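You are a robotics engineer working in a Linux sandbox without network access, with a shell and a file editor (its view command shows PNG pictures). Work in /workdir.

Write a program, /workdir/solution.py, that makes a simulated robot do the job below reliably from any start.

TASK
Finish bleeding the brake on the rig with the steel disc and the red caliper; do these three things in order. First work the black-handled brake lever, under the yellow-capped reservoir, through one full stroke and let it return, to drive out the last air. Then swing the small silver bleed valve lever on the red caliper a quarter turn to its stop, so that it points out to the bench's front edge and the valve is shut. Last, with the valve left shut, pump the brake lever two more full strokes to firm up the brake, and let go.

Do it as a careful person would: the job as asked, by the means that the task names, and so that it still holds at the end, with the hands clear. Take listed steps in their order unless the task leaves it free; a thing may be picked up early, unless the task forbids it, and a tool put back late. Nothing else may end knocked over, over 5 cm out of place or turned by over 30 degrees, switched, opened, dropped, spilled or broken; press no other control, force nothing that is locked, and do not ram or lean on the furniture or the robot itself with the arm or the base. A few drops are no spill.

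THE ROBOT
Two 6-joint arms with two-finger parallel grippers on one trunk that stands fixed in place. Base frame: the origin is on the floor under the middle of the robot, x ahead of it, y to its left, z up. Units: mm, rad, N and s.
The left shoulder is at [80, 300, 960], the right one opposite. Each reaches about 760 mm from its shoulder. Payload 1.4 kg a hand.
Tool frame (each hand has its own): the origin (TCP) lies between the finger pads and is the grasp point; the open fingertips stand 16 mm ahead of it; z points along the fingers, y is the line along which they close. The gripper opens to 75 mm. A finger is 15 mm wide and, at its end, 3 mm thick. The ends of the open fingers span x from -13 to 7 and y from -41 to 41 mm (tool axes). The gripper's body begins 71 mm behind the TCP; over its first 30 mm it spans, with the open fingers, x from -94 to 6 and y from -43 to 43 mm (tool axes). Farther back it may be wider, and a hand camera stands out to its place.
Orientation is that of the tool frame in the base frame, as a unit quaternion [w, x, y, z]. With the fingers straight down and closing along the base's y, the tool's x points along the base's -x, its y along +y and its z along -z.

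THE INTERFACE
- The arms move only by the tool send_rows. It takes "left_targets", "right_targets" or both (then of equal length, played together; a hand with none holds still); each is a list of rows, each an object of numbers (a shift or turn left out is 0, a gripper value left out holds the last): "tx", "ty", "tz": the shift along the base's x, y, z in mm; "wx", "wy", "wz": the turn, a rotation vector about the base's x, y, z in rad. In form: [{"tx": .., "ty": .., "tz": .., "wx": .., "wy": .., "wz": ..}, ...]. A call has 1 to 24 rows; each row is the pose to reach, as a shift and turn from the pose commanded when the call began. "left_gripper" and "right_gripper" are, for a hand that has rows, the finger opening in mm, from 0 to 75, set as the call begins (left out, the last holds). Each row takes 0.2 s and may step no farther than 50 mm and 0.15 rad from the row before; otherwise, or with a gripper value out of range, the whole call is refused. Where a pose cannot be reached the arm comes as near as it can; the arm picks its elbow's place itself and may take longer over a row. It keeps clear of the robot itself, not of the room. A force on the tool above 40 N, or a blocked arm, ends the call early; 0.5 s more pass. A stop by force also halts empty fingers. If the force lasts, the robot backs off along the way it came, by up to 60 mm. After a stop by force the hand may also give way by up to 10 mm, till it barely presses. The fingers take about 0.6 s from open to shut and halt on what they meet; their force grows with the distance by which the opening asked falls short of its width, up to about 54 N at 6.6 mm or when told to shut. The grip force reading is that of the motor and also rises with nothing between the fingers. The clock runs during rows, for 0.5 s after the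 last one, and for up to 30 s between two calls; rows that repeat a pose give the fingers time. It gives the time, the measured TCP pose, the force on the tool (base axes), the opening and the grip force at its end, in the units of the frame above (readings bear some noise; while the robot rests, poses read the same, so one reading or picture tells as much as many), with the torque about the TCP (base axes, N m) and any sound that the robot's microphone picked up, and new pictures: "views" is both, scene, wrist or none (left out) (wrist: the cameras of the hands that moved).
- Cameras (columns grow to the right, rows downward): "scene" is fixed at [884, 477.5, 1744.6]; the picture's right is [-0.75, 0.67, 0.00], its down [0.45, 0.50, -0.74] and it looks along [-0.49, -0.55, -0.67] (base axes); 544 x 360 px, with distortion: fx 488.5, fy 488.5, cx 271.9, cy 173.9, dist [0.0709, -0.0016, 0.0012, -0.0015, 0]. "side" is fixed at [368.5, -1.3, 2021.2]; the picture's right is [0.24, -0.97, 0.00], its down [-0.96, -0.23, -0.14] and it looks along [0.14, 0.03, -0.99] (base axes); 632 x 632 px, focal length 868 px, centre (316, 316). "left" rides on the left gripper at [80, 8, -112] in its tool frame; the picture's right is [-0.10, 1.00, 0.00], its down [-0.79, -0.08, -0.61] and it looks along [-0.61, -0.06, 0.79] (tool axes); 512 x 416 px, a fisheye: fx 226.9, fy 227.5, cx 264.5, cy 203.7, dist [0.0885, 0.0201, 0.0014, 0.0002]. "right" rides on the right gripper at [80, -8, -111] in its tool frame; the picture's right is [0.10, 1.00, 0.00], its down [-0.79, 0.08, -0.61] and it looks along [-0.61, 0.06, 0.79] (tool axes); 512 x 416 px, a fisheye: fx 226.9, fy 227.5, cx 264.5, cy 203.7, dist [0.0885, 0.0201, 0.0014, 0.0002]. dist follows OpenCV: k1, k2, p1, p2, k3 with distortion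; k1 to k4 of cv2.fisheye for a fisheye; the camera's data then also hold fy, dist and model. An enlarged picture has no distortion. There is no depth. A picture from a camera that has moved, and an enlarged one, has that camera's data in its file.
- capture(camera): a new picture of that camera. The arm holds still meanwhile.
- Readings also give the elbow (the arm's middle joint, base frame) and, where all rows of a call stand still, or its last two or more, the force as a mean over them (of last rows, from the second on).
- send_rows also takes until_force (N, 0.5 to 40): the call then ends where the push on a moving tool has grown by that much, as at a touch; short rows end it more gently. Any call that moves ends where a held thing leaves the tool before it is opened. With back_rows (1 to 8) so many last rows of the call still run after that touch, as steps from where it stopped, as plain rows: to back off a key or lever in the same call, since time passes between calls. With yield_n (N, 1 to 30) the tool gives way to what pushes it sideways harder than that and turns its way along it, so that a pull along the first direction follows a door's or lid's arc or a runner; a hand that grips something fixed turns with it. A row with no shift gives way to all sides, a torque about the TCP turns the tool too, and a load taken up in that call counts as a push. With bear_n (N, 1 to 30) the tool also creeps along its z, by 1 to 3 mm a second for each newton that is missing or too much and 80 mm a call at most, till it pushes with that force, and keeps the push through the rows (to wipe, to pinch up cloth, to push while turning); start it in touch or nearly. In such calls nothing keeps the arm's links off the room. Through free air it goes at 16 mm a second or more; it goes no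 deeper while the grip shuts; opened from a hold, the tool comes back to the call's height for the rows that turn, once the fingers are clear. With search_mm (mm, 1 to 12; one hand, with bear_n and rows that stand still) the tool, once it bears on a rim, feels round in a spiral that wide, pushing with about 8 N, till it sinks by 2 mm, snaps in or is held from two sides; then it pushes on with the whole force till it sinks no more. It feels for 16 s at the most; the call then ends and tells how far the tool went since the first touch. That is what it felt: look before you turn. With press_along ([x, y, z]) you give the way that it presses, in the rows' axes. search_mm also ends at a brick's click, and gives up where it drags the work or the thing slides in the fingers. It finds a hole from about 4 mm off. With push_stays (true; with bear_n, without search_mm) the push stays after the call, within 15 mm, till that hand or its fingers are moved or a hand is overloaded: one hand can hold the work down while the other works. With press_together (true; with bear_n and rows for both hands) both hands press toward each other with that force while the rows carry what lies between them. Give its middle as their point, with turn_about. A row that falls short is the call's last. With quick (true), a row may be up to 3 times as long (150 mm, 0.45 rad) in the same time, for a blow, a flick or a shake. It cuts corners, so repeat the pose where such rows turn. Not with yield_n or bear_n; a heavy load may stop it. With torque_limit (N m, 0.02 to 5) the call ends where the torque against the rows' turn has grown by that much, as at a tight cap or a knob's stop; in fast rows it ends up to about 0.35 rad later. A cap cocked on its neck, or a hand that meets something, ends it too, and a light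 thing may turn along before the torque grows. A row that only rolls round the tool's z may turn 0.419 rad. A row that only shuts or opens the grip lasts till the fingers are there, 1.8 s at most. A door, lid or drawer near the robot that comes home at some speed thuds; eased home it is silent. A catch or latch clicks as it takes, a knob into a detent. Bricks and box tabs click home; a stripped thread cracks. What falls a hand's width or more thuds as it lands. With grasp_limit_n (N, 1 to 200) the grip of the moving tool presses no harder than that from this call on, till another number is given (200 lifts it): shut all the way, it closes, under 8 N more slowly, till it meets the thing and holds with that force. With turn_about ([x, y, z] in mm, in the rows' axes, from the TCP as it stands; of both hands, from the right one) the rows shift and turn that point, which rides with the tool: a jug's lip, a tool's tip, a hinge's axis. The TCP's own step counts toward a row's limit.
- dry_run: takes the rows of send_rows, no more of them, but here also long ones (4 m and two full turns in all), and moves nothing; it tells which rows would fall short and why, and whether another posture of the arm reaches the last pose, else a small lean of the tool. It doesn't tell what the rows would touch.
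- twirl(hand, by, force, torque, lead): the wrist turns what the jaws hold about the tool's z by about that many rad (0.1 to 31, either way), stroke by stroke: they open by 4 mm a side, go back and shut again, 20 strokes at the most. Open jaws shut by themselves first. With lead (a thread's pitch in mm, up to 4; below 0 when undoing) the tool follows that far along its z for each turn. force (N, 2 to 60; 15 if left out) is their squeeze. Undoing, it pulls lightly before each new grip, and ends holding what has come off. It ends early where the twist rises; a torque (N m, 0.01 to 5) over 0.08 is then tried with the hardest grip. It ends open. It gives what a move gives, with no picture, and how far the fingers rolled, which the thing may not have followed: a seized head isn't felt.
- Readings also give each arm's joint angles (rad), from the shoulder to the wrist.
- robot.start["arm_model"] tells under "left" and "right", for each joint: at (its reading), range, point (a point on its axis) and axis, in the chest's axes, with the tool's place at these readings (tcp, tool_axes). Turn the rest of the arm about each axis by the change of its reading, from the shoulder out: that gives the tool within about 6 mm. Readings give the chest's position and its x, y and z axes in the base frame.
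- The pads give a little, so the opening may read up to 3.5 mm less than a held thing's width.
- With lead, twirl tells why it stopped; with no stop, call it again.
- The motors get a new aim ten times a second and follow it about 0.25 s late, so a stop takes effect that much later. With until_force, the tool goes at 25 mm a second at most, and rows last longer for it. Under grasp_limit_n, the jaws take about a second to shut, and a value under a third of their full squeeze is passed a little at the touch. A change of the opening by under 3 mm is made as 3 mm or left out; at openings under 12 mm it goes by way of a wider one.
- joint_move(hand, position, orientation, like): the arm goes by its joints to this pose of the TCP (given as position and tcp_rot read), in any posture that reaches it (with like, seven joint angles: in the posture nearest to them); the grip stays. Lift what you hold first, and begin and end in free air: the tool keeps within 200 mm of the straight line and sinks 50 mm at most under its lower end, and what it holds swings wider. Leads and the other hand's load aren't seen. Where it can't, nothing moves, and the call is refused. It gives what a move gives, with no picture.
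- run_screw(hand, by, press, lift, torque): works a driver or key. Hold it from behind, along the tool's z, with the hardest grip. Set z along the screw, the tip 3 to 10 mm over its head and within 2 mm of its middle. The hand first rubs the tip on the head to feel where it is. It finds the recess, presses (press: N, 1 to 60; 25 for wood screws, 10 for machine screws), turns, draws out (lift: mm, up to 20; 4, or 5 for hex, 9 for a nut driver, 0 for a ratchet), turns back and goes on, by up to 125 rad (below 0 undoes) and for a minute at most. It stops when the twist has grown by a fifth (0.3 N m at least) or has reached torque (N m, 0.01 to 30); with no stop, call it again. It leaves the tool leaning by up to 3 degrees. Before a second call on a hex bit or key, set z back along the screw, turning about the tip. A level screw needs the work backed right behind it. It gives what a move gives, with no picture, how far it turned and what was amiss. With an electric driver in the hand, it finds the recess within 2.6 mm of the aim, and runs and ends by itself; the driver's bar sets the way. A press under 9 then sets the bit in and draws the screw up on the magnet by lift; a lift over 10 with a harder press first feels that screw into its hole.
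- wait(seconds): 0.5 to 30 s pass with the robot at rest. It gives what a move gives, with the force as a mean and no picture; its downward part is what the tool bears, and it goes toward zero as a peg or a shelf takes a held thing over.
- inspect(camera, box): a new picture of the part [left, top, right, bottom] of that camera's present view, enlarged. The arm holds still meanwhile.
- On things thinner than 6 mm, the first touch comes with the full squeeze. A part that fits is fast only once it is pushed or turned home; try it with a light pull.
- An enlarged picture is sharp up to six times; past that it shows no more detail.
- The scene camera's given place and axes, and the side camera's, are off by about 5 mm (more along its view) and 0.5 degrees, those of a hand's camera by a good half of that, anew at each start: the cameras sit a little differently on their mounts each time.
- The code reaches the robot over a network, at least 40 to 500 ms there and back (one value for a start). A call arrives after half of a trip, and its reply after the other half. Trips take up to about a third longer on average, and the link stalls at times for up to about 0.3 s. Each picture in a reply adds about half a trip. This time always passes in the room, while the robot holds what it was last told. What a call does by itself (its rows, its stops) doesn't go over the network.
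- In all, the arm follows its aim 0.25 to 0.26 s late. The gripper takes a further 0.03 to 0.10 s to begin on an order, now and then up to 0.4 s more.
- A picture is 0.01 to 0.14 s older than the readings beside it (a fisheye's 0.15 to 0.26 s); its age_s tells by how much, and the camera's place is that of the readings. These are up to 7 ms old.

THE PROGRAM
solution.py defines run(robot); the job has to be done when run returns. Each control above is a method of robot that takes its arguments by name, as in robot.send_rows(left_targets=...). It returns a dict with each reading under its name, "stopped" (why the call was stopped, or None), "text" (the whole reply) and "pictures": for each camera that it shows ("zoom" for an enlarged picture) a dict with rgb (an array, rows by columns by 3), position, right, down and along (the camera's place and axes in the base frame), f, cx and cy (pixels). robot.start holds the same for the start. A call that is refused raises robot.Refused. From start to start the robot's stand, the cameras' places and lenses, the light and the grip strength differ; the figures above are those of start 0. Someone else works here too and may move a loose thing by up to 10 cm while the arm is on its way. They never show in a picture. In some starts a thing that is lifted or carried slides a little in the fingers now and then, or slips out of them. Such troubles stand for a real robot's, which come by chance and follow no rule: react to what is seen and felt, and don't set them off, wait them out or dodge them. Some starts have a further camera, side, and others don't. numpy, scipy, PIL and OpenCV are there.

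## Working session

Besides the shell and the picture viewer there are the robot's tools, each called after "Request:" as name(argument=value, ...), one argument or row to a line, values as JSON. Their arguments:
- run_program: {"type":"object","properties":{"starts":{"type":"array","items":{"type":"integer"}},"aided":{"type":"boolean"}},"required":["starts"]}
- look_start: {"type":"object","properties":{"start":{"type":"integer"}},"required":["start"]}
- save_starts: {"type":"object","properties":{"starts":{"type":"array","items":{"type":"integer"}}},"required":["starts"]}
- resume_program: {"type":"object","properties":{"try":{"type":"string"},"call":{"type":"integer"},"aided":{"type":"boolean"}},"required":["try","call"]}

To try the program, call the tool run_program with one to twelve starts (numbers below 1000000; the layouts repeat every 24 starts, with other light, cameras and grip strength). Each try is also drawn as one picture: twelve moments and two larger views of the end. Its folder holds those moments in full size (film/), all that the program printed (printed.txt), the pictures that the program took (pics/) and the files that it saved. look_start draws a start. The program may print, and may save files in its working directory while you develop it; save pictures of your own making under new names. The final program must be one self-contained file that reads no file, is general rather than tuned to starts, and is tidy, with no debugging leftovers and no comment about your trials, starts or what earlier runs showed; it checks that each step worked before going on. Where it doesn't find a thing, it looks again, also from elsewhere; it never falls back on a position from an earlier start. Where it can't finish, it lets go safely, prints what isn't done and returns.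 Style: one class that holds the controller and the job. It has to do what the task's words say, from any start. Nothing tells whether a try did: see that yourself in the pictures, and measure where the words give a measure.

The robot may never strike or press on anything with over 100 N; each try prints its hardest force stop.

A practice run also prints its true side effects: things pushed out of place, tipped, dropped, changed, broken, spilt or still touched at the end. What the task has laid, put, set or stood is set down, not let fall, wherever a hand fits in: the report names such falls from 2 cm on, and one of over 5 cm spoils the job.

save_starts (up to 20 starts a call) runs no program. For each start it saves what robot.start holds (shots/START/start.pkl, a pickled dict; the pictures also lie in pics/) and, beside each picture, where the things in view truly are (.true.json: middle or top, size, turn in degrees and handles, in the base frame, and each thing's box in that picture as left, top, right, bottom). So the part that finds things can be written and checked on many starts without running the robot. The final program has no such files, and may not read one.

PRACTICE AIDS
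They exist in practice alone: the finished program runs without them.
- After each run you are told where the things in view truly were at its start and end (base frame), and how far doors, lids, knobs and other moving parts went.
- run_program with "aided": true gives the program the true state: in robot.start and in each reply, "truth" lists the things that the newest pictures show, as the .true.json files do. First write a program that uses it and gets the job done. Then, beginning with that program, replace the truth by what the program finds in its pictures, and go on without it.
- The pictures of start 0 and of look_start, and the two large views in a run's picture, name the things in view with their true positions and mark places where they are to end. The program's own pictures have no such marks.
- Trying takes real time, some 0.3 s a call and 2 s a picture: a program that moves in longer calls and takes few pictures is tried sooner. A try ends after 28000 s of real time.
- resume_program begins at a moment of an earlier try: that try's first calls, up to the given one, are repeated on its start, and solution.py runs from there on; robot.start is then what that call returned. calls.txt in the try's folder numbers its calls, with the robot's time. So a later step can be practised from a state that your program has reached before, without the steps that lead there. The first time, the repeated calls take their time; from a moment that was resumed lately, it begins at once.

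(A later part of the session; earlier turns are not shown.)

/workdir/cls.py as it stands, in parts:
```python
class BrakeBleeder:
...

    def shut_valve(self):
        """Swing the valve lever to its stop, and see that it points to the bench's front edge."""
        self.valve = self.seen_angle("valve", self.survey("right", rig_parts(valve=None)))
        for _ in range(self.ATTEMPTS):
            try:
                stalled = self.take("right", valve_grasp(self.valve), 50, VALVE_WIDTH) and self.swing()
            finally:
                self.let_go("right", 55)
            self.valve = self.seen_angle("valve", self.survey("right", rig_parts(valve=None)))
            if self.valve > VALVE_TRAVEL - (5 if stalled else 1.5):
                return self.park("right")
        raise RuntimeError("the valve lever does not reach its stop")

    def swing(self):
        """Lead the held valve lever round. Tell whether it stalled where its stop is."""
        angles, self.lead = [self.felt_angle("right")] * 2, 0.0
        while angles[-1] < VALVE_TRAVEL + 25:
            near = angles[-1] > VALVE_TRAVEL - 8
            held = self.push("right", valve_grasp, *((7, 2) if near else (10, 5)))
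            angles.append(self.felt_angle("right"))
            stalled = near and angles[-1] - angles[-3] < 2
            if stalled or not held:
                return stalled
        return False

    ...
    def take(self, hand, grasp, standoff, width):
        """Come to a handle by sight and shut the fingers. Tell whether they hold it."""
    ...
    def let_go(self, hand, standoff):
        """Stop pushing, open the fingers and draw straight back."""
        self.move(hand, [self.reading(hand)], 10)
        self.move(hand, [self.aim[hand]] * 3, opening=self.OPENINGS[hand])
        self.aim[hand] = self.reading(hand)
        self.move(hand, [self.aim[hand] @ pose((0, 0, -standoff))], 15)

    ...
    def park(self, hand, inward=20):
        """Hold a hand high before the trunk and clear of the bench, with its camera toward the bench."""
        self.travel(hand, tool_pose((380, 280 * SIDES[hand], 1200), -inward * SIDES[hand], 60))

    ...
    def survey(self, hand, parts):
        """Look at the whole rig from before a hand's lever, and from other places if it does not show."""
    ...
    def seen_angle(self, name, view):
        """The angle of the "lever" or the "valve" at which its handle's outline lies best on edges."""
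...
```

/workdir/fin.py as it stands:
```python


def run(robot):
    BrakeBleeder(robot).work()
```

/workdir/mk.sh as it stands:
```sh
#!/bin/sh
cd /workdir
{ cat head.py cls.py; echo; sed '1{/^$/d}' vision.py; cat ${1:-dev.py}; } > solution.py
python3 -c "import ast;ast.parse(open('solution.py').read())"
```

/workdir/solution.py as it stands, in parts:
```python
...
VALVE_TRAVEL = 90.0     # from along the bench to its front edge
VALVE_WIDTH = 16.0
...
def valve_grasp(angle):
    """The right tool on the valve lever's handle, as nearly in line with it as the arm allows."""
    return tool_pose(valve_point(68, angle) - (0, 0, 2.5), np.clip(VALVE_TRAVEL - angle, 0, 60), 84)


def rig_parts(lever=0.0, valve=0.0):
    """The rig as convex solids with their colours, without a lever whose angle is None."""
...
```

```bash
cd /workdir && python3 - <<'E'
s=open('cls.py').read()
old=s[s.index('    def shut_valve(self):'):s.index('    def swing(self):')]
new='''    def shut_valve(self):
        """Swing the valve lever its quarter turn, and see that it points to the bench's front edge."""
        self.survey("right", rig_parts(valve=self.valve))
        for _ in range(self.ATTEMPTS):
            try:
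                held = self.take("right", valve_grasp(self.valve), 50, VALVE_WIDTH)
                stalled = held and self.swing()
            finally:
                self.let_go("right", 55)
            self.valve = self.seen_angle("valve", self.survey("right", rig_parts(valve=None)))
            if held and self.valve > VALVE_TRAVEL - (5 if stalled else 1.5):
                return self.park("right")
        raise RuntimeError("the valve lever does not reach its stop")

'''
open('cls.py','w').write(s.replace(old,new))
E
./mk.sh fin.py; diff final_v1.py solution.py; cp solution.py final_v2.py
```

```text
208,209c208,209
<         """Swing the valve lever to its stop, and see that it points to the bench's front edge."""
<         self.valve = self.seen_angle("valve", self.survey("right", rig_parts(valve=None)))
---
>         """Swing the valve lever its quarter turn, and see that it points to the bench's front edge."""
>         self.survey("right", rig_parts(valve=self.valve))
212c212,213
<                 stalled = self.take("right", valve_grasp(self.valve), 50, VALVE_WIDTH) and self.swing()
---
>                 held = self.take("right", valve_grasp(self.valve), 50, VALVE_WIDTH)
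>                 stalled = held and self.swing()
216c217
<             if self.valve > VALVE_TRAVEL - (5 if stalled else 1.5):
---
>             if held and self.valve > VALVE_TRAVEL - (5 if stalled else 1.5):
```

Request:
run_program(
  starts=[5001,15002,25003,35004,45005,55006,65007,75008,85009,95010,105011,115012],
  aided=false,
)

```text
start 5001: the program ran to its end; ended at 196 s after 141 calls; force stops 0; side effects: none; picture: runs/021_start5001/film.png
truly, at the start (base frame, mm): brake lever middle [544.0, 165.0, 1066.0], turned to -0.0 degrees (shut 0.0, open 22.0); bleed valve lever middle [650.0, -108.0, 1090.0], turned to 90.0 degrees (shut 0.0, open 90.0); sleeved wire middle [480.0, 350.0, 863.0], turned 90.0 degrees; tarnished points cover middle [530.0, 430.0, 873.0], turned 90.0 degrees; crankcase cover middle [570.0, -370.0, 875.0], turned 90.0 degrees; locating dowel middle [570.0, -370.0, 894.0], slid to 0.0 (shut 0.0, open 10.0); brake fluid cup middle [650.0, 270.0, 895.0], turned 90.0 degrees; cordless heat gun middle [689.0, 428.0, 890.0], turned 90.0 degrees; rubber mallet middle [750.0, -360.0, 889.0], turned 90.0 degrees; brake bleeding rig gauge needle middle [627.0, 27.0, 913.0], turned to -0.0 degrees (shut 0.0, open 270.0); bolt middle [606.0, 611.0, 866.0], turned -147.0 degrees; heat gun switch middle [762.0, 390.0, 943.0], turned to -0.0 degrees (shut 0.0, open 56.0); drill drawer middle [600.0, 600.0, 724.0], slid to 0.0 (shut 0.0, open 340.0); brake fluid reservoir middle [685.0, 115.0, 1085.0], slid to -0.0 (shut 0.0, open 0.0); brake fluid reservoir cap middle [685.0, 115.0, 1120.0], turned 90.0 degrees; polishing mop middle [650.0, 611.0, 1040.0], turned to 0.0 degrees (shut 0.0, open 360.0)
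truly, at the end (base frame, mm): brake lever middle [544.0, 165.0, 1066.0], turned to -0.0 degrees (shut 0.0, open 22.0); bleed valve lever middle [612.0, -70.0, 1090.0], turned to 0.0 degrees (shut 0.0, open 90.0); brake fluid reservoir cap middle [685.0, 115.0, 1120.0], turned 90.0 degrees; air box lid middle [632.0, -535.0, 1201.0], turned to -0.0 degrees (shut 0.0, open 100.0); sleeved wire middle [480.0, 350.0, 863.0], turned 90.0 degrees; brake fluid reservoir middle [685.0, 115.0, 1085.0], slid to -0.0 (shut 0.0, open 0.0); locating dowel middle [570.0, -370.0, 894.0], slid to 0.0 (shut 0.0, open 10.0); tarnished points cover middle [530.0, 430.0, 873.0], turned 90.0 degrees; crankcase cover middle [570.0, -370.0, 875.0], turned 90.0 degrees; brake fluid cup middle [650.0, 270.0, 895.0], turned 90.0 degrees; engine throttle middle [611.0, -630.0, 1168.0], turned to -0.0 degrees (shut 0.0, open 56.0)
truly, parts that move: brake lever turns from 0 (shut) to 22 (open) degrees: -0 at the start, -0 to 22 on the way, -0 at the end; bleed valve lever turns from 0 (shut) to 90 (open) degrees: 90 at the start, -0 to 90 on the way, 0 at the end; locating dowel slides from 0 (shut) to 10 (open) mm: 0 at the start, 0 to 0 on the way, 0 at the end; brake bleeding rig gauge needle turns from 0 (shut) to 270 (open) degrees: -0 at the start, -0 to 93.3 on the way, 0.5 at the end; heat gun switch turns from 0 (shut) to 56 (open) degrees: -0 at the start, -0 to -0 on the way, -0 at the end; drill drawer slides from 0 (shut) to 340 (open) mm: 0 at the start, 0 to 0 on the way, 0 at the end; brake fluid reservoir slides from 0 (shut) to 0 (open) mm: -0 at the start, -0 to -0 on the way, -0 at the end; polishing mop turns from 0 (shut) to 360 (open) degrees: 0 at the start, 0 to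 0 on the way, 0 at the end
The brake is bled and its valve is shut.

start 15002: the program ran to its end; ended at 262 s after 166 calls; force stops 0; side effects: none; picture: runs/021_start15002/film.png
truly, at the start (base frame, mm): brake lever middle [544.0, 115.0, 1066.0], turned to -0.0 degrees (shut 0.0, open 22.0); bleed valve lever middle [650.0, -158.0, 1090.0], turned to 90.0 degrees (shut 0.0, open 90.0); sleeved wire middle [480.0, 300.0, 863.0], turned 90.0 degrees; tarnished points cover middle [530.0, 380.0, 873.0], turned 90.0 degrees; locating dowel middle [570.0, -420.0, 894.0], slid to 0.0 (shut 0.0, open 10.0); crankcase cover middle [570.0, -420.0, 875.0], turned 90.0 degrees; brake fluid cup middle [650.0, 220.0, 895.0], turned 90.0 degrees; cordless heat gun middle [689.0, 378.0, 890.0], turned 90.0 degrees; bolt middle [606.0, 561.0, 866.0], turned -147.0 degrees; rubber mallet middle [750.0, -410.0, 889.0], turned 90.0 degrees; drill drawer middle [600.0, 550.0, 724.0], slid to 0.0 (shut 0.0, open 340.0); brake bleeding rig gauge needle middle [627.0, -23.0, 913.0], turned to -0.0 degrees (shut 0.0, open 270.0); heat gun switch middle [762.0, 340.0, 943.0], turned to -0.0 degrees (shut 0.0, open 56.0); polishing mop middle [650.0, 561.0, 1040.0], turned to 0.0 degrees (shut 0.0, open 360.0); brake fluid reservoir middle [685.0, 65.0, 1085.0], slid to -0.0 (shut 0.0, open 0.0); brake fluid reservoir cap middle [685.0, 65.0, 1120.0], turned 90.0 degrees
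truly, at the end (base frame, mm): brake lever middle [544.0, 115.0, 1066.0], turned to -0.0 degrees (shut 0.0, open 22.0); bleed valve lever middle [612.0, -120.0, 1090.0], turned to 0.0 degrees (shut 0.0, open 90.0); sleeved wire middle [480.0, 300.0, 863.0], turned 90.0 degrees; tarnished points cover middle [530.0, 380.0, 873.0], turned 90.0 degrees; brake fluid reservoir cap middle [685.0, 65.0, 1120.0], turned 90.0 degrees; brake fluid reservoir middle [685.0, 65.0, 1085.0], slid to -0.0 (shut 0.0, open 0.0); locating dowel middle [570.0, -420.0, 894.0], slid to 0.0 (shut 0.0, open 10.0); air box lid middle [632.0, -585.0, 1201.0], turned to -0.0 degrees (shut 0.0, open 100.0); crankcase cover middle [570.0, -420.0, 875.0], turned 90.0 degrees; brake fluid cup middle [650.0, 220.0, 895.0], turned 90.0 degrees; polishing mop middle [650.0, 561.0, 1040.0], turned to 0.0 degrees (shut 0.0, open 360.0); cordless heat gun middle [689.0, 378.0, 890.0], turned 90.0 degrees
truly, parts that move: brake lever turns from 0 (shut) to 22 (open) degrees: -0 at the start, -0 to 22 on the way, -0 at the end; bleed valve lever turns from 0 (shut) to 90 (open) degrees: 90 at the start, -0 to 90 on the way, 0 at the end; locating dowel slides from 0 (shut) to 10 (open) mm: 0 at the start, 0 to 0 on the way, 0 at the end; drill drawer slides from 0 (shut) to 340 (open) mm: 0 at the start, 0 to 0 on the way, 0 at the end; brake bleeding rig gauge needle turns from 0 (shut) to 270 (open) degrees: -0 at the start, -0 to 92.8 on the way, 1.1 at the end; heat gun switch turns from 0 (shut) to 56 (open) degrees: -0 at the start, -0 to -0 on the way, -0 at the end; polishing mop turns from 0 (shut) to 360 (open) degrees: 0 at the start, 0 to 0 on the way, 0 at the end; brake fluid reservoir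 slides from 0 (shut) to 0 (open) mm: -0 at the start, -0 to -0 on the way, -0 at the end
The brake is bled and its valve is shut.

start 25003: the program ran to its end; ended at 236 s after 155 calls; force stops 0; side effects: none; picture: runs/021_start25003/film.png
truly, at the start (base frame, mm): brake lever middle [544.0, 115.0, 1066.0], turned to -0.0 degrees (shut 0.0, open 22.0); bleed valve lever middle [650.0, -158.0, 1090.0], turned to 90.0 degrees (shut 0.0, open 90.0); sleeved wire middle [480.0, 300.0, 863.0], turned 90.0 degrees; tarnished points cover middle [530.0, 380.0, 873.0], turned 90.0 degrees; locating dowel middle [570.0, -420.0, 894.0], slid to 0.0 (shut 0.0, open 10.0); crankcase cover middle [570.0, -420.0, 875.0], turned 90.0 degrees; brake fluid cup middle [650.0, 220.0, 895.0], turned 90.0 degrees; cordless heat gun middle [689.0, 378.0, 890.0], turned 90.0 degrees; bolt middle [606.0, 561.0, 866.0], turned -147.0 degrees; rubber mallet middle [750.0, -410.0, 889.0], turned 90.0 degrees; brake bleeding rig gauge needle middle [627.0, -23.0, 913.0], turned to -0.0 degrees (shut 0.0, open 270.0); drill drawer middle [600.0, 550.0, 724.0], slid to 0.0 (shut 0.0, open 340.0); heat gun switch middle [762.0, 340.0, 943.0], turned to -0.0 degrees (shut 0.0, open 56.0); polishing mop middle [650.0, 561.0, 1040.0], turned to 0.0 degrees (shut 0.0, open 360.0); brake fluid reservoir middle [685.0, 65.0, 1085.0], slid to -0.0 (shut 0.0, open 0.0); brake fluid reservoir cap middle [685.0, 65.0, 1120.0], turned 90.0 degrees
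truly, at the end (base frame, mm): brake lever middle [544.0, 115.0, 1066.0], turned to -0.0 degrees (shut 0.0, open 22.0); bleed valve lever middle [612.0, -120.0, 1090.0], turned to 0.0 degrees (shut 0.0, open 90.0); sleeved wire middle [480.0, 300.0, 863.0], turned 90.0 degrees; locating dowel middle [570.0, -420.0, 894.0], slid to 0.0 (shut 0.0, open 10.0); tarnished points cover middle [530.0, 380.0, 873.0], turned 90.0 degrees; brake fluid reservoir cap middle [685.0, 65.0, 1120.0], turned 90.0 degrees; crankcase cover middle [570.0, -420.0, 875.0], turned 90.0 degrees; brake fluid reservoir middle [685.0, 65.0, 1085.0], slid to -0.0 (shut 0.0, open 0.0); air box lid middle [632.0, -585.0, 1201.0], turned to -0.0 degrees (shut 0.0, open 100.0); brake fluid cup middle [650.0, 220.0, 895.0], turned 90.0 degrees; polishing mop middle [650.0, 561.0, 1040.0], turned to 0.0 degrees (shut 0.0, open 360.0); brake bleeding rig gauge needle middle [627.0, -23.0, 913.0], turned to 1.0 degrees (shut 0.0, open 270.0)
truly, parts that move: brake lever turns from 0 (shut) to 22 (open) degrees: -0 at the start, -0 to 22 on the way, -0 at the end; bleed valve lever turns from 0 (shut) to 90 (open) degrees: 90 at the start, -0 to 90 on the way, 0 at the end; locating dowel slides from 0 (shut) to 10 (open) mm: 0 at the start, 0 to 0 on the way, 0 at the end; brake bleeding rig gauge needle turns from 0 (shut) to 270 (open) degrees: -0 at the start, -0 to 93 on the way, 1 at the end; drill drawer slides from 0 (shut) to 340 (open) mm: 0 at the start, 0 to 0 on the way, 0 at the end; heat gun switch turns from 0 (shut) to 56 (open) degrees: -0 at the start, -0 to -0 on the way, -0 at the end; polishing mop turns from 0 (shut) to 360 (open) degrees: 0 at the start, 0 to 0 on the way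, 0 at the end; brake fluid reservoir slides from 0 (shut) to 0 (open) mm: -0 at the start, -0 to -0 on the way, -0 at the end
The brake is bled and its valve is shut.

start 35004: the program ran to its end; ended at 216 s after 150 calls; force stops 0; side effects: none; picture: runs/021_start35004/film.png
truly, at the start (base frame, mm): brake lever middle [544.0, 65.0, 1066.0], turned to -0.0 degrees (shut 0.0, open 22.0); bleed valve lever middle [650.0, -208.0, 1090.0], turned to 90.0 degrees (shut 0.0, open 90.0); sleeved wire middle [480.0, 250.0, 863.0], turned 90.0 degrees; tarnished points cover middle [530.0, 330.0, 873.0], turned 90.0 degrees; locating dowel middle [570.0, -470.0, 894.0], slid to 0.0 (shut 0.0, open 10.0); crankcase cover middle [570.0, -470.0, 875.0], turned 90.0 degrees; brake fluid cup middle [650.0, 170.0, 895.0], turned 90.0 degrees; bolt middle [606.0, 511.0, 866.0], turned -147.0 degrees; cordless heat gun middle [689.0, 328.0, 890.0], turned 90.0 degrees; brake bleeding rig gauge needle middle [627.0, -73.0, 913.0], turned to -0.0 degrees (shut 0.0, open 270.0); drill drawer middle [600.0, 500.0, 724.0], slid to 0.0 (shut 0.0, open 340.0); rubber mallet middle [750.0, -460.0, 889.0], turned 90.0 degrees; polishing mop middle [650.0, 511.0, 1040.0], turned to 0.0 degrees (shut 0.0, open 360.0); heat gun switch middle [762.0, 290.0, 943.0], turned to -0.0 degrees (shut 0.0, open 56.0); polisher switch middle [567.0, 700.0, 898.0], turned to -0.0 degrees (shut 0.0, open 56.0)
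truly, at the end (base frame, mm): brake lever middle [544.0, 65.0, 1066.0], turned to -0.0 degrees (shut 0.0, open 22.0); bleed valve lever middle [612.0, -170.0, 1090.0], turned to 0.0 degrees (shut 0.0, open 90.0); sleeved wire middle [480.0, 250.0, 863.0], turned 90.0 degrees; tarnished points cover middle [530.0, 330.0, 873.0], turned 90.0 degrees; polishing mop middle [650.0, 511.0, 1040.0], turned to 0.0 degrees (shut 0.0, open 360.0); locating dowel middle [570.0, -470.0, 894.0], slid to 0.0 (shut 0.0, open 10.0); crankcase cover middle [570.0, -470.0, 875.0], turned 90.0 degrees; brake fluid reservoir cap middle [685.0, 15.0, 1120.0], turned 90.0 degrees; brake bleeding rig gauge needle middle [627.0, -73.0, 913.0], turned to 0.5 degrees (shut 0.0, open 270.0); brake fluid reservoir middle [685.0, 15.0, 1085.0], slid to -0.0 (shut 0.0, open 0.0); brake fluid cup middle [650.0, 170.0, 895.0], turned 90.0 degrees; air box lid middle [632.0, -635.0, 1201.0], turned to -0.0 degrees (shut 0.0, open 100.0)
truly, parts that move: brake lever turns from 0 (shut) to 22 (open) degrees: -0 at the start, -0 to 22 on the way, -0 at the end; bleed valve lever turns from 0 (shut) to 90 (open) degrees: 90 at the start, -0 to 90 on the way, 0 at the end; locating dowel slides from 0 (shut) to 10 (open) mm: 0 at the start, 0 to 0 on the way, 0 at the end; brake bleeding rig gauge needle turns from 0 (shut) to 270 (open) degrees: -0 at the start, -0 to 93 on the way, 0.5 at the end; drill drawer slides from 0 (shut) to 340 (open) mm: 0 at the start, 0 to 0 on the way, 0 at the end; polishing mop turns from 0 (shut) to 360 (open) degrees: 0 at the start, 0 to 0 on the way, 0 at the end; heat gun switch turns from 0 (shut) to 56 (open) degrees: -0 at the start, -0 to -0 on the way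, -0 at the end; polisher switch turns from 0 (shut) to 56 (open) degrees: -0 at the start, -0 to -0 on the way, -0 at the end
The brake is bled and its valve is shut.

start 45005: the program ran to its end; ended at 301 s after 197 calls; force stops 0; side effects: none; picture: runs/021_start45005/film.png
truly, at the start (base frame, mm): brake lever middle [544.0, 115.0, 1066.0], turned to -0.0 degrees (shut 0.0, open 22.0); bleed valve lever middle [650.0, -158.0, 1090.0], turned to 90.0 degrees (shut 0.0, open 90.0); sleeved wire middle [480.0, 300.0, 863.0], turned 90.0 degrees; tarnished points cover middle [530.0, 380.0, 873.0], turned 90.0 degrees; locating dowel middle [570.0, -420.0, 894.0], slid to 0.0 (shut 0.0, open 10.0); crankcase cover middle [570.0, -420.0, 875.0], turned 90.0 degrees; brake fluid cup middle [650.0, 220.0, 895.0], turned 90.0 degrees; cordless heat gun middle [689.0, 378.0, 890.0], turned 90.0 degrees; bolt middle [606.0, 561.0, 866.0], turned -147.0 degrees; rubber mallet middle [750.0, -410.0, 889.0], turned 90.0 degrees; drill drawer middle [600.0, 550.0, 724.0], slid to 0.0 (shut 0.0, open 340.0); brake bleeding rig gauge needle middle [627.0, -23.0, 913.0], turned to -0.0 degrees (shut 0.0, open 270.0); heat gun switch middle [762.0, 340.0, 943.0], turned to -0.0 degrees (shut 0.0, open 56.0); polishing mop middle [650.0, 561.0, 1040.0], turned to 0.0 degrees (shut 0.0, open 360.0); brake fluid reservoir middle [685.0, 65.0, 1085.0], slid to -0.0 (shut 0.0, open 0.0); brake fluid reservoir cap middle [685.0, 65.0, 1120.0], turned 90.0 degrees
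truly, at the end (base frame, mm): brake lever middle [544.0, 115.0, 1066.0], turned to -0.0 degrees (shut 0.0, open 22.0); bleed valve lever middle [612.0, -120.0, 1090.0], turned to 0.0 degrees (shut 0.0, open 90.0); sleeved wire middle [480.0, 300.0, 863.0], turned 90.0 degrees; tarnished points cover middle [530.0, 380.0, 873.0], turned 90.0 degrees; locating dowel middle [570.0, -420.0, 894.0], slid to 0.0 (shut 0.0, open 10.0); brake fluid reservoir cap middle [685.0, 65.0, 1120.0], turned 90.0 degrees; brake fluid reservoir middle [685.0, 65.0, 1085.0], slid to -0.0 (shut 0.0, open 0.0); crankcase cover middle [570.0, -420.0, 875.0], turned 90.0 degrees; air box lid middle [632.0, -585.0, 1201.0], turned to -0.0 degrees (shut 0.0, open 100.0); brake fluid cup middle [650.0, 220.0, 895.0], turned 90.0 degrees; polishing mop middle [650.0, 561.0, 1040.0], turned to 0.0 degrees (shut 0.0, open 360.0); brake bleeding rig gauge needle middle [627.0, -23.0, 913.0], turned to 0.5 degrees (shut 0.0, open 270.0); cordless heat gun middle [689.0, 378.0, 890.0], turned 90.0 degrees
truly, parts that move: brake lever turns from 0 (shut) to 22 (open) degrees: -0 at the start, -0 to 22 on the way, -0 at the end; bleed valve lever turns from 0 (shut) to 90 (open) degrees: 90 at the start, -0 to 90 on the way, 0 at the end; locating dowel slides from 0 (shut) to 10 (open) mm: 0 at the start, 0 to 0 on the way, 0 at the end; drill drawer slides from 0 (shut) to 340 (open) mm: 0 at the start, 0 to 0 on the way, 0 at the end; brake bleeding rig gauge needle turns from 0 (shut) to 270 (open) degrees: -0 at the start, -0 to 93.4 on the way, 0.5 at the end; heat gun switch turns from 0 (shut) to 56 (open) degrees: -0 at the start, -0 to -0 on the way, -0 at the end; polishing mop turns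 from 0 (shut) to 360 (open) degrees: 0 at the start, 0 to 0 on the way, 0 at the end; brake fluid reservoir slides from 0 (shut) to 0 (open) mm: -0 at the start, -0 to -0 on the way, -0 at the end
The brake is bled and its valve is shut.

start 55006: the program ran to its end; ended at 288 s after 179 calls; force stops 0; side effects: none; picture: runs/021_start55006/film.png
truly, at the start (base frame, mm): brake lever middle [544.0, 115.0, 1066.0], turned to -0.0 degrees (shut 0.0, open 22.0); bleed valve lever middle [650.0, -158.0, 1090.0], turned to 90.0 degrees (shut 0.0, open 90.0); sleeved wire middle [480.0, 300.0, 863.0], turned 90.0 degrees; tarnished points cover middle [530.0, 380.0, 873.0], turned 90.0 degrees; crankcase cover middle [570.0, -420.0, 875.0], turned 90.0 degrees; locating dowel middle [570.0, -420.0, 894.0], slid to 0.0 (shut 0.0, open 10.0); brake fluid cup middle [650.0, 220.0, 895.0], turned 90.0 degrees; cordless heat gun middle [689.0, 378.0, 890.0], turned 90.0 degrees; bolt middle [606.0, 561.0, 866.0], turned -147.0 degrees; rubber mallet middle [750.0, -410.0, 889.0], turned 90.0 degrees; drill drawer middle [600.0, 550.0, 724.0], slid to 0.0 (shut 0.0, open 340.0); brake bleeding rig gauge needle middle [627.0, -23.0, 913.0], turned to -0.0 degrees (shut 0.0, open 270.0); heat gun switch middle [762.0, 340.0, 943.0], turned to -0.0 degrees (shut 0.0, open 56.0); polishing mop middle [650.0, 561.0, 1040.0], turned to 0.0 degrees (shut 0.0, open 360.0); brake fluid reservoir middle [685.0, 65.0, 1085.0], slid to -0.0 (shut 0.0, open 0.0); brake fluid reservoir cap middle [685.0, 65.0, 1120.0], turned 90.0 degrees
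truly, at the end (base frame, mm): brake lever middle [544.0, 115.0, 1066.0], turned to -0.0 degrees (shut 0.0, open 22.0); bleed valve lever middle [612.0, -120.0, 1090.0], turned to 0.0 degrees (shut 0.0, open 90.0); sleeved wire middle [480.0, 300.0, 863.0], turned 90.0 degrees; locating dowel middle [570.0, -420.0, 894.0], slid to 0.0 (shut 0.0, open 10.0); tarnished points cover middle [530.0, 380.0, 873.0], turned 90.0 degrees; brake fluid reservoir cap middle [685.0, 65.0, 1120.0], turned 90.0 degrees; crankcase cover middle [570.0, -420.0, 875.0], turned 90.0 degrees; brake fluid reservoir middle [685.0, 65.0, 1085.0], slid to -0.0 (shut 0.0, open 0.0); air box lid middle [632.0, -585.0, 1201.0], turned to -0.0 degrees (shut 0.0, open 100.0); brake fluid cup middle [650.0, 220.0, 895.0], turned 90.0 degrees; polishing mop middle [650.0, 561.0, 1040.0], turned to 0.0 degrees (shut 0.0, open 360.0); brake bleeding rig gauge needle middle [627.0, -23.0, 913.0], turned to 0.5 degrees (shut 0.0, open 270.0)
truly, parts that move: brake lever turns from 0 (shut) to 22 (open) degrees: -0 at the start, -0 to 22 on the way, -0 at the end; bleed valve lever turns from 0 (shut) to 90 (open) degrees: 90 at the start, -0 to 90 on the way, 0 at the end; locating dowel slides from 0 (shut) to 10 (open) mm: 0 at the start, 0 to 0 on the way, 0 at the end; drill drawer slides from 0 (shut) to 340 (open) mm: 0 at the start, 0 to 0 on the way, 0 at the end; brake bleeding rig gauge needle turns from 0 (shut) to 270 (open) degrees: -0 at the start, -0 to 93.4 on the way, 0.5 at the end; heat gun switch turns from 0 (shut) to 56 (open) degrees: -0 at the start, -0 to -0 on the way, -0 at the end; polishing mop turns from 0 (shut) to 360 (open) degrees: 0 at the start, 0 to 0 on the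 way, 0 at the end; brake fluid reservoir slides from 0 (shut) to 0 (open) mm: -0 at the start, -0 to -0 on the way, -0 at the end
The brake is bled and its valve is shut.

start 65007: the program ran to its end; ended at 238 s after 150 calls; force stops 0; side effects: none; picture: runs/021_start65007/film.png
truly, at the start (base frame, mm): brake lever middle [544.0, 115.0, 1066.0], turned to -0.0 degrees (shut 0.0, open 22.0); bleed valve lever middle [650.0, -158.0, 1090.0], turned to 90.0 degrees (shut 0.0, open 90.0); sleeved wire middle [480.0, 300.0, 863.0], turned 90.0 degrees; tarnished points cover middle [530.0, 380.0, 873.0], turned 90.0 degrees; locating dowel middle [570.0, -420.0, 894.0], slid to 0.0 (shut 0.0, open 10.0); crankcase cover middle [570.0, -420.0, 875.0], turned 90.0 degrees; brake fluid cup middle [650.0, 220.0, 895.0], turned 90.0 degrees; cordless heat gun middle [689.0, 378.0, 890.0], turned 90.0 degrees; bolt middle [606.0, 561.0, 866.0], turned -147.0 degrees; rubber mallet middle [750.0, -410.0, 889.0], turned 90.0 degrees; drill drawer middle [600.0, 550.0, 724.0], slid to 0.0 (shut 0.0, open 340.0); brake bleeding rig gauge needle middle [627.0, -23.0, 913.0], turned to -0.0 degrees (shut 0.0, open 270.0); heat gun switch middle [762.0, 340.0, 943.0], turned to -0.0 degrees (shut 0.0, open 56.0); polishing mop middle [650.0, 561.0, 1040.0], turned to 0.0 degrees (shut 0.0, open 360.0); brake fluid reservoir middle [685.0, 65.0, 1085.0], slid to -0.0 (shut 0.0, open 0.0); brake fluid reservoir cap middle [685.0, 65.0, 1120.0], turned 90.0 degrees
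truly, at the end (base frame, mm): brake lever middle [544.0, 115.0, 1066.0], turned to -0.0 degrees (shut 0.0, open 22.0); bleed valve lever middle [612.0, -120.0, 1090.0], turned to -0.0 degrees (shut 0.0, open 90.0); sleeved wire middle [480.0, 300.0, 863.0], turned 90.0 degrees; tarnished points cover middle [530.0, 380.0, 873.0], turned 90.0 degrees; brake fluid reservoir cap middle [685.0, 65.0, 1120.0], turned 90.0 degrees; locating dowel middle [570.0, -420.0, 894.0], slid to 0.0 (shut 0.0, open 10.0); brake fluid reservoir middle [685.0, 65.0, 1085.0], slid to -0.0 (shut 0.0, open 0.0); air box lid middle [632.0, -585.0, 1201.0], turned to -0.0 degrees (shut 0.0, open 100.0); crankcase cover middle [570.0, -420.0, 875.0], turned 90.0 degrees; brake fluid cup middle [650.0, 220.0, 895.0], turned 90.0 degrees; polishing mop middle [650.0, 561.0, 1040.0], turned to 0.0 degrees (shut 0.0, open 360.0)
truly, parts that move: brake lever turns from 0 (shut) to 22 (open) degrees: -0 at the start, -0 to 22 on the way, -0 at the end; bleed valve lever turns from 0 (shut) to 90 (open) degrees: 90 at the start, -0 to 90 on the way, -0 at the end; locating dowel slides from 0 (shut) to 10 (open) mm: 0 at the start, 0 to 0 on the way, 0 at the end; drill drawer slides from 0 (shut) to 340 (open) mm: 0 at the start, 0 to 0 on the way, 0 at the end; brake bleeding rig gauge needle turns from 0 (shut) to 270 (open) degrees: -0 at the start, -0 to 93.4 on the way, 0.5 at the end; heat gun switch turns from 0 (shut) to 56 (open) degrees: -0 at the start, -0 to -0 on the way, -0 at the end; polishing mop turns from 0 (shut) to 360 (open) degrees: 0 at the start, 0 to 0 on the way, 0 at the end; brake fluid reservoir slides from 0 (shut) to 0 (open) mm: -0 at the start, -0 to -0 on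 the way, -0 at the end
The brake is bled and its valve is shut.

start 75008: the program ran to its end; ended at 226 s after 154 calls; force stops 0; side effects: none; picture: runs/021_start75008/film.png
truly, at the start (base frame, mm): brake lever middle [544.0, 115.0, 1066.0], turned to -0.0 degrees (shut 0.0, open 22.0); bleed valve lever middle [650.0, -158.0, 1090.0], turned to 90.0 degrees (shut 0.0, open 90.0); sleeved wire middle [480.0, 300.0, 863.0], turned 90.0 degrees; tarnished points cover middle [530.0, 380.0, 873.0], turned 90.0 degrees; locating dowel middle [570.0, -420.0, 894.0], slid to 0.0 (shut 0.0, open 10.0); crankcase cover middle [570.0, -420.0, 875.0], turned 90.0 degrees; brake fluid cup middle [650.0, 220.0, 895.0], turned 90.0 degrees; cordless heat gun middle [689.0, 378.0, 890.0], turned 90.0 degrees; bolt middle [606.0, 561.0, 866.0], turned -147.0 degrees; rubber mallet middle [750.0, -410.0, 889.0], turned 90.0 degrees; drill drawer middle [600.0, 550.0, 724.0], slid to 0.0 (shut 0.0, open 340.0); brake bleeding rig gauge needle middle [627.0, -23.0, 913.0], turned to -0.0 degrees (shut 0.0, open 270.0); heat gun switch middle [762.0, 340.0, 943.0], turned to -0.0 degrees (shut 0.0, open 56.0); polishing mop middle [650.0, 561.0, 1040.0], turned to 0.0 degrees (shut 0.0, open 360.0); brake fluid reservoir middle [685.0, 65.0, 1085.0], slid to -0.0 (shut 0.0, open 0.0); brake fluid reservoir cap middle [685.0, 65.0, 1120.0], turned 90.0 degrees
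truly, at the end (base frame, mm): brake lever middle [544.0, 115.0, 1066.0], turned to -0.0 degrees (shut 0.0, open 22.0); bleed valve lever middle [612.0, -120.0, 1090.0], turned to 0.0 degrees (shut 0.0, open 90.0); sleeved wire middle [480.0, 300.0, 863.0], turned 90.0 degrees; tarnished points cover middle [530.0, 380.0, 873.0], turned 90.0 degrees; brake fluid reservoir cap middle [685.0, 65.0, 1120.0], turned 90.0 degrees; locating dowel middle [570.0, -420.0, 894.0], slid to 0.0 (shut 0.0, open 10.0); brake fluid reservoir middle [685.0, 65.0, 1085.0], slid to -0.0 (shut 0.0, open 0.0); air box lid middle [632.0, -585.0, 1201.0], turned to -0.0 degrees (shut 0.0, open 100.0); crankcase cover middle [570.0, -420.0, 875.0], turned 90.0 degrees; brake fluid cup middle [650.0, 220.0, 895.0], turned 90.0 degrees; polishing mop middle [650.0, 561.0, 1040.0], turned to 0.0 degrees (shut 0.0, open 360.0)
truly, parts that move: brake lever turns from 0 (shut) to 22 (open) degrees: -0 at the start, -0 to 22 on the way, -0 at the end; bleed valve lever turns from 0 (shut) to 90 (open) degrees: 90 at the start, -0 to 90 on the way, 0 at the end; locating dowel slides from 0 (shut) to 10 (open) mm: 0 at the start, 0 to 0 on the way, 0 at the end; drill drawer slides from 0 (shut) to 340 (open) mm: 0 at the start, 0 to 0 on the way, 0 at the end; brake bleeding rig gauge needle turns from 0 (shut) to 270 (open) degrees: -0 at the start, -0 to 93.1 on the way, 0.5 at the end; heat gun switch turns from 0 (shut) to 56 (open) degrees: -0 at the start, -0 to -0 on the way, -0 at the end; polishing mop turns from 0 (shut) to 360 (open) degrees: 0 at the start, 0 to 0 on the way, 0 at the end; brake fluid reservoir slides from 0 (shut) to 0 (open) mm: -0 at the start, -0 to -0 on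 the way, -0 at the end
The brake is bled and its valve is shut.

start 85009: the program ran to its end; ended at 214 s after 153 calls; force stops 0; side effects: none; picture: runs/021_start85009/film.png
truly, at the start (base frame, mm): brake lever middle [544.0, 65.0, 1066.0], turned to -0.0 degrees (shut 0.0, open 22.0); bleed valve lever middle [650.0, -208.0, 1090.0], turned to 90.0 degrees (shut 0.0, open 90.0); sleeved wire middle [480.0, 250.0, 863.0], turned 90.0 degrees; tarnished points cover middle [530.0, 330.0, 873.0], turned 90.0 degrees; locating dowel middle [570.0, -470.0, 894.0], slid to 0.0 (shut 0.0, open 10.0); crankcase cover middle [570.0, -470.0, 875.0], turned 90.0 degrees; brake fluid cup middle [650.0, 170.0, 895.0], turned 90.0 degrees; bolt middle [606.0, 511.0, 866.0], turned -147.0 degrees; cordless heat gun middle [689.0, 328.0, 890.0], turned 90.0 degrees; brake bleeding rig gauge needle middle [627.0, -73.0, 913.0], turned to -0.0 degrees (shut 0.0, open 270.0); drill drawer middle [600.0, 500.0, 724.0], slid to 0.0 (shut 0.0, open 340.0); rubber mallet middle [750.0, -460.0, 889.0], turned 90.0 degrees; polishing mop middle [650.0, 511.0, 1040.0], turned to 0.0 degrees (shut 0.0, open 360.0); heat gun switch middle [762.0, 290.0, 943.0], turned to -0.0 degrees (shut 0.0, open 56.0); polisher switch middle [567.0, 700.0, 898.0], turned to -0.0 degrees (shut 0.0, open 56.0)
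truly, at the end (base frame, mm): brake lever middle [544.0, 65.0, 1066.0], turned to -0.0 degrees (shut 0.0, open 22.0); bleed valve lever middle [612.0, -170.0, 1090.0], turned to 0.0 degrees (shut 0.0, open 90.0); sleeved wire middle [480.0, 250.0, 863.0], turned 90.0 degrees; tarnished points cover middle [530.0, 330.0, 873.0], turned 90.0 degrees; locating dowel middle [570.0, -470.0, 894.0], slid to 0.0 (shut 0.0, open 10.0); polishing mop middle [650.0, 511.0, 1040.0], turned to 0.0 degrees (shut 0.0, open 360.0); crankcase cover middle [570.0, -470.0, 875.0], turned 90.0 degrees; brake fluid reservoir cap middle [685.0, 15.0, 1120.0], turned 90.0 degrees; brake bleeding rig gauge needle middle [627.0, -73.0, 913.0], turned to 0.5 degrees (shut 0.0, open 270.0); brake fluid reservoir middle [685.0, 15.0, 1085.0], slid to -0.0 (shut 0.0, open 0.0); air box lid middle [632.0, -635.0, 1201.0], turned to -0.0 degrees (shut 0.0, open 100.0); brake fluid cup middle [650.0, 170.0, 895.0], turned 90.0 degrees
truly, parts that move: brake lever turns from 0 (shut) to 22 (open) degrees: -0 at the start, -0 to 22 on the way, -0 at the end; bleed valve lever turns from 0 (shut) to 90 (open) degrees: 90 at the start, -0 to 90 on the way, 0 at the end; locating dowel slides from 0 (shut) to 10 (open) mm: 0 at the start, 0 to 0 on the way, 0 at the end; brake bleeding rig gauge needle turns from 0 (shut) to 270 (open) degrees: -0 at the start, -0 to 93.1 on the way, 0.5 at the end; drill drawer slides from 0 (shut) to 340 (open) mm: 0 at the start, 0 to 0 on the way, 0 at the end; polishing mop turns from 0 (shut) to 360 (open) degrees: 0 at the start, 0 to 0 on the way, 0 at the end; heat gun switch turns from 0 (shut) to 56 (open) degrees: -0 at the start, -0 to -0 on the way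, -0 at the end; polisher switch turns from 0 (shut) to 56 (open) degrees: -0 at the start, -0 to -0 on the way, -0 at the end
The brake is bled and its valve is shut.

start 95010: the program ran to its end; ended at 305 s after 174 calls; force stops 0; side effects: none; picture: runs/021_start95010/film.png
truly, at the start (base frame, mm): brake lever middle [544.0, 115.0, 1066.0], turned to -0.0 degrees (shut 0.0, open 22.0); bleed valve lever middle [650.0, -158.0, 1090.0], turned to 90.0 degrees (shut 0.0, open 90.0); sleeved wire middle [480.0, 300.0, 863.0], turned 90.0 degrees; tarnished points cover middle [530.0, 380.0, 873.0], turned 90.0 degrees; locating dowel middle [570.0, -420.0, 894.0], slid to 0.0 (shut 0.0, open 10.0); crankcase cover middle [570.0, -420.0, 875.0], turned 90.0 degrees; brake fluid cup middle [650.0, 220.0, 895.0], turned 90.0 degrees; cordless heat gun middle [689.0, 378.0, 890.0], turned 90.0 degrees; bolt middle [606.0, 561.0, 866.0], turned -147.0 degrees; rubber mallet middle [750.0, -410.0, 889.0], turned 90.0 degrees; brake bleeding rig gauge needle middle [627.0, -23.0, 913.0], turned to -0.0 degrees (shut 0.0, open 270.0); drill drawer middle [600.0, 550.0, 724.0], slid to 0.0 (shut 0.0, open 340.0); heat gun switch middle [762.0, 340.0, 943.0], turned to -0.0 degrees (shut 0.0, open 56.0); polishing mop middle [650.0, 561.0, 1040.0], turned to 0.0 degrees (shut 0.0, open 360.0); brake fluid reservoir middle [685.0, 65.0, 1085.0], slid to -0.0 (shut 0.0, open 0.0); brake fluid reservoir cap middle [685.0, 65.0, 1120.0], turned 90.0 degrees
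truly, at the end (base frame, mm): brake lever middle [544.0, 115.0, 1066.0], turned to -0.0 degrees (shut 0.0, open 22.0); bleed valve lever middle [612.0, -120.0, 1090.0], turned to -0.0 degrees (shut 0.0, open 90.0); sleeved wire middle [480.0, 300.0, 863.0], turned 90.0 degrees; locating dowel middle [570.0, -420.0, 894.0], slid to 0.0 (shut 0.0, open 10.0); brake fluid reservoir cap middle [685.0, 65.0, 1120.0], turned 90.0 degrees; air box lid middle [632.0, -585.0, 1201.0], turned to -0.0 degrees (shut 0.0, open 100.0); crankcase cover middle [570.0, -420.0, 875.0], turned 90.0 degrees; tarnished points cover middle [530.0, 380.0, 873.0], turned 90.0 degrees; brake fluid reservoir middle [685.0, 65.0, 1085.0], slid to -0.0 (shut 0.0, open 0.0); brake fluid cup middle [650.0, 220.0, 895.0], turned 90.0 degrees; polishing mop middle [650.0, 561.0, 1040.0], turned to 0.0 degrees (shut 0.0, open 360.0)
truly, parts that move: brake lever turns from 0 (shut) to 22 (open) degrees: -0 at the start, -0 to 22 on the way, -0 at the end; bleed valve lever turns from 0 (shut) to 90 (open) degrees: 90 at the start, -0 to 90 on the way, -0 at the end; locating dowel slides from 0 (shut) to 10 (open) mm: 0 at the start, 0 to 0 on the way, 0 at the end; brake bleeding rig gauge needle turns from 0 (shut) to 270 (open) degrees: -0 at the start, -0 to 92.6 on the way, 0.4 at the end; drill drawer slides from 0 (shut) to 340 (open) mm: 0 at the start, 0 to 0 on the way, 0 at the end; heat gun switch turns from 0 (shut) to 56 (open) degrees: -0 at the start, -0 to -0 on the way, -0 at the end; polishing mop turns from 0 (shut) to 360 (open) degrees: 0 at the start, 0 to 0 on the way, 0 at the end; brake fluid reservoir slides from 0 (shut) to 0 (open) mm: -0 at the start, -0 to -0 on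 the way, -0 at the end
The brake is bled and its valve is shut.

start 105011: the program ran to its end; ended at 202 s after 147 calls; force stops 0; side effects: none; picture: runs/021_start105011/film.png
truly, at the start (base frame, mm): brake lever middle [544.0, 115.0, 1066.0], turned to -0.0 degrees (shut 0.0, open 22.0); bleed valve lever middle [650.0, -158.0, 1090.0], turned to 90.0 degrees (shut 0.0, open 90.0); sleeved wire middle [480.0, 300.0, 863.0], turned 90.0 degrees; tarnished points cover middle [530.0, 380.0, 873.0], turned 90.0 degrees; locating dowel middle [570.0, -420.0, 894.0], slid to 0.0 (shut 0.0, open 10.0); crankcase cover middle [570.0, -420.0, 875.0], turned 90.0 degrees; brake fluid cup middle [650.0, 220.0, 895.0], turned 90.0 degrees; cordless heat gun middle [689.0, 378.0, 890.0], turned 90.0 degrees; bolt middle [606.0, 561.0, 866.0], turned -147.0 degrees; rubber mallet middle [750.0, -410.0, 889.0], turned 90.0 degrees; drill drawer middle [600.0, 550.0, 724.0], slid to 0.0 (shut 0.0, open 340.0); brake bleeding rig gauge needle middle [627.0, -23.0, 913.0], turned to -0.0 degrees (shut 0.0, open 270.0); heat gun switch middle [762.0, 340.0, 943.0], turned to -0.0 degrees (shut 0.0, open 56.0); polishing mop middle [650.0, 561.0, 1040.0], turned to 0.0 degrees (shut 0.0, open 360.0); brake fluid reservoir middle [685.0, 65.0, 1085.0], slid to -0.0 (shut 0.0, open 0.0); brake fluid reservoir cap middle [685.0, 65.0, 1120.0], turned 90.0 degrees
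truly, at the end (base frame, mm): brake lever middle [544.0, 115.0, 1066.0], turned to -0.0 degrees (shut 0.0, open 22.0); bleed valve lever middle [612.0, -120.0, 1090.0], turned to -0.0 degrees (shut 0.0, open 90.0); sleeved wire middle [480.0, 300.0, 863.0], turned 90.0 degrees; tarnished points cover middle [530.0, 380.0, 873.0], turned 90.0 degrees; brake fluid reservoir cap middle [685.0, 65.0, 1120.0], turned 90.0 degrees; brake fluid reservoir middle [685.0, 65.0, 1085.0], slid to -0.0 (shut 0.0, open 0.0); locating dowel middle [570.0, -420.0, 894.0], slid to 0.0 (shut 0.0, open 10.0); air box lid middle [632.0, -585.0, 1201.0], turned to -0.0 degrees (shut 0.0, open 100.0); crankcase cover middle [570.0, -420.0, 875.0], turned 90.0 degrees; brake fluid cup middle [650.0, 220.0, 895.0], turned 90.0 degrees; polishing mop middle [650.0, 561.0, 1040.0], turned to 0.0 degrees (shut 0.0, open 360.0)
truly, parts that move: brake lever turns from 0 (shut) to 22 (open) degrees: -0 at the start, -0 to 22 on the way, -0 at the end; bleed valve lever turns from 0 (shut) to 90 (open) degrees: 90 at the start, -0 to 90 on the way, -0 at the end; locating dowel slides from 0 (shut) to 10 (open) mm: 0 at the start, 0 to 0 on the way, 0 at the end; drill drawer slides from 0 (shut) to 340 (open) mm: 0 at the start, 0 to 0 on the way, 0 at the end; brake bleeding rig gauge needle turns from 0 (shut) to 270 (open) degrees: -0 at the start, -0 to 93.2 on the way, 0.5 at the end; heat gun switch turns from 0 (shut) to 56 (open) degrees: -0 at the start, -0 to -0 on the way, -0 at the end; polishing mop turns from 0 (shut) to 360 (open) degrees: 0 at the start, 0 to 0 on the way, 0 at the end; brake fluid reservoir slides from 0 (shut) to 0 (open) mm: -0 at the start, -0 to -0 on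 the way, -0 at the end
The brake is bled and its valve is shut.

start 115012: the program ran to its end; ended at 265 s after 163 calls; force stops 0; side effects: none; picture: runs/021_start115012/film.png
truly, at the start (base frame, mm): brake lever middle [544.0, 65.0, 1066.0], turned to -0.0 degrees (shut 0.0, open 22.0); bleed valve lever middle [650.0, -208.0, 1090.0], turned to 90.0 degrees (shut 0.0, open 90.0); sleeved wire middle [480.0, 250.0, 863.0], turned 90.0 degrees; tarnished points cover middle [530.0, 330.0, 873.0], turned 90.0 degrees; locating dowel middle [570.0, -470.0, 894.0], slid to 0.0 (shut 0.0, open 10.0); crankcase cover middle [570.0, -470.0, 875.0], turned 90.0 degrees; brake fluid cup middle [650.0, 170.0, 895.0], turned 90.0 degrees; bolt middle [606.0, 511.0, 866.0], turned -147.0 degrees; cordless heat gun middle [689.0, 328.0, 890.0], turned 90.0 degrees; brake bleeding rig gauge needle middle [627.0, -73.0, 913.0], turned to -0.0 degrees (shut 0.0, open 270.0); drill drawer middle [600.0, 500.0, 724.0], slid to 0.0 (shut 0.0, open 340.0); rubber mallet middle [750.0, -460.0, 889.0], turned 90.0 degrees; polishing mop middle [650.0, 511.0, 1040.0], turned to 0.0 degrees (shut 0.0, open 360.0); heat gun switch middle [762.0, 290.0, 943.0], turned to -0.0 degrees (shut 0.0, open 56.0); polisher switch middle [567.0, 700.0, 898.0], turned to -0.0 degrees (shut 0.0, open 56.0); brake fluid reservoir middle [685.0, 15.0, 1085.0], slid to -0.0 (shut 0.0, open 0.0)
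truly, at the end (base frame, mm): brake lever middle [544.0, 65.0, 1066.0], turned to -0.0 degrees (shut 0.0, open 22.0); bleed valve lever middle [612.0, -170.0, 1090.0], turned to -0.0 degrees (shut 0.0, open 90.0); sleeved wire middle [480.0, 250.0, 863.0], turned 90.0 degrees; tarnished points cover middle [530.0, 330.0, 873.0], turned 90.0 degrees; polishing mop middle [650.0, 511.0, 1040.0], turned to 0.0 degrees (shut 0.0, open 360.0); locating dowel middle [570.0, -470.0, 894.0], slid to 0.0 (shut 0.0, open 10.0); brake fluid reservoir cap middle [685.0, 15.0, 1120.0], turned 90.0 degrees; brake fluid reservoir middle [685.0, 15.0, 1085.0], slid to -0.0 (shut 0.0, open 0.0); brake fluid cup middle [650.0, 170.0, 895.0], turned 90.0 degrees; crankcase cover middle [570.0, -470.0, 875.0], turned 90.0 degrees; brake bleeding rig gauge needle middle [627.0, -73.0, 913.0], turned to 0.4 degrees (shut 0.0, open 270.0); air box lid middle [632.0, -635.0, 1201.0], turned to -0.0 degrees (shut 0.0, open 100.0); cordless heat gun middle [689.0, 328.0, 890.0], turned 90.0 degrees
truly, parts that move: brake lever turns from 0 (shut) to 22 (open) degrees: -0 at the start, -0 to 22 on the way, -0 at the end; bleed valve lever turns from 0 (shut) to 90 (open) degrees: 90 at the start, -0 to 90 on the way, -0 at the end; locating dowel slides from 0 (shut) to 10 (open) mm: 0 at the start, 0 to 0 on the way, 0 at the end; brake bleeding rig gauge needle turns from 0 (shut) to 270 (open) degrees: -0 at the start, -0 to 93 on the way, 0.4 at the end; drill drawer slides from 0 (shut) to 340 (open) mm: 0 at the start, 0 to 0 on the way, 0 at the end; polishing mop turns from 0 (shut) to 360 (open) degrees: 0 at the start, 0 to 0 on the way, 0 at the end; heat gun switch turns from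 0 (shut) to 56 (open) degrees: -0 at the start, -0 to -0 on the way, -0 at the end; polisher switch turns from 0 (shut) to 56 (open) degrees: -0 at the start, -0 to -0 on the way, -0 at the end
The brake is bled and its valve is shut.
```

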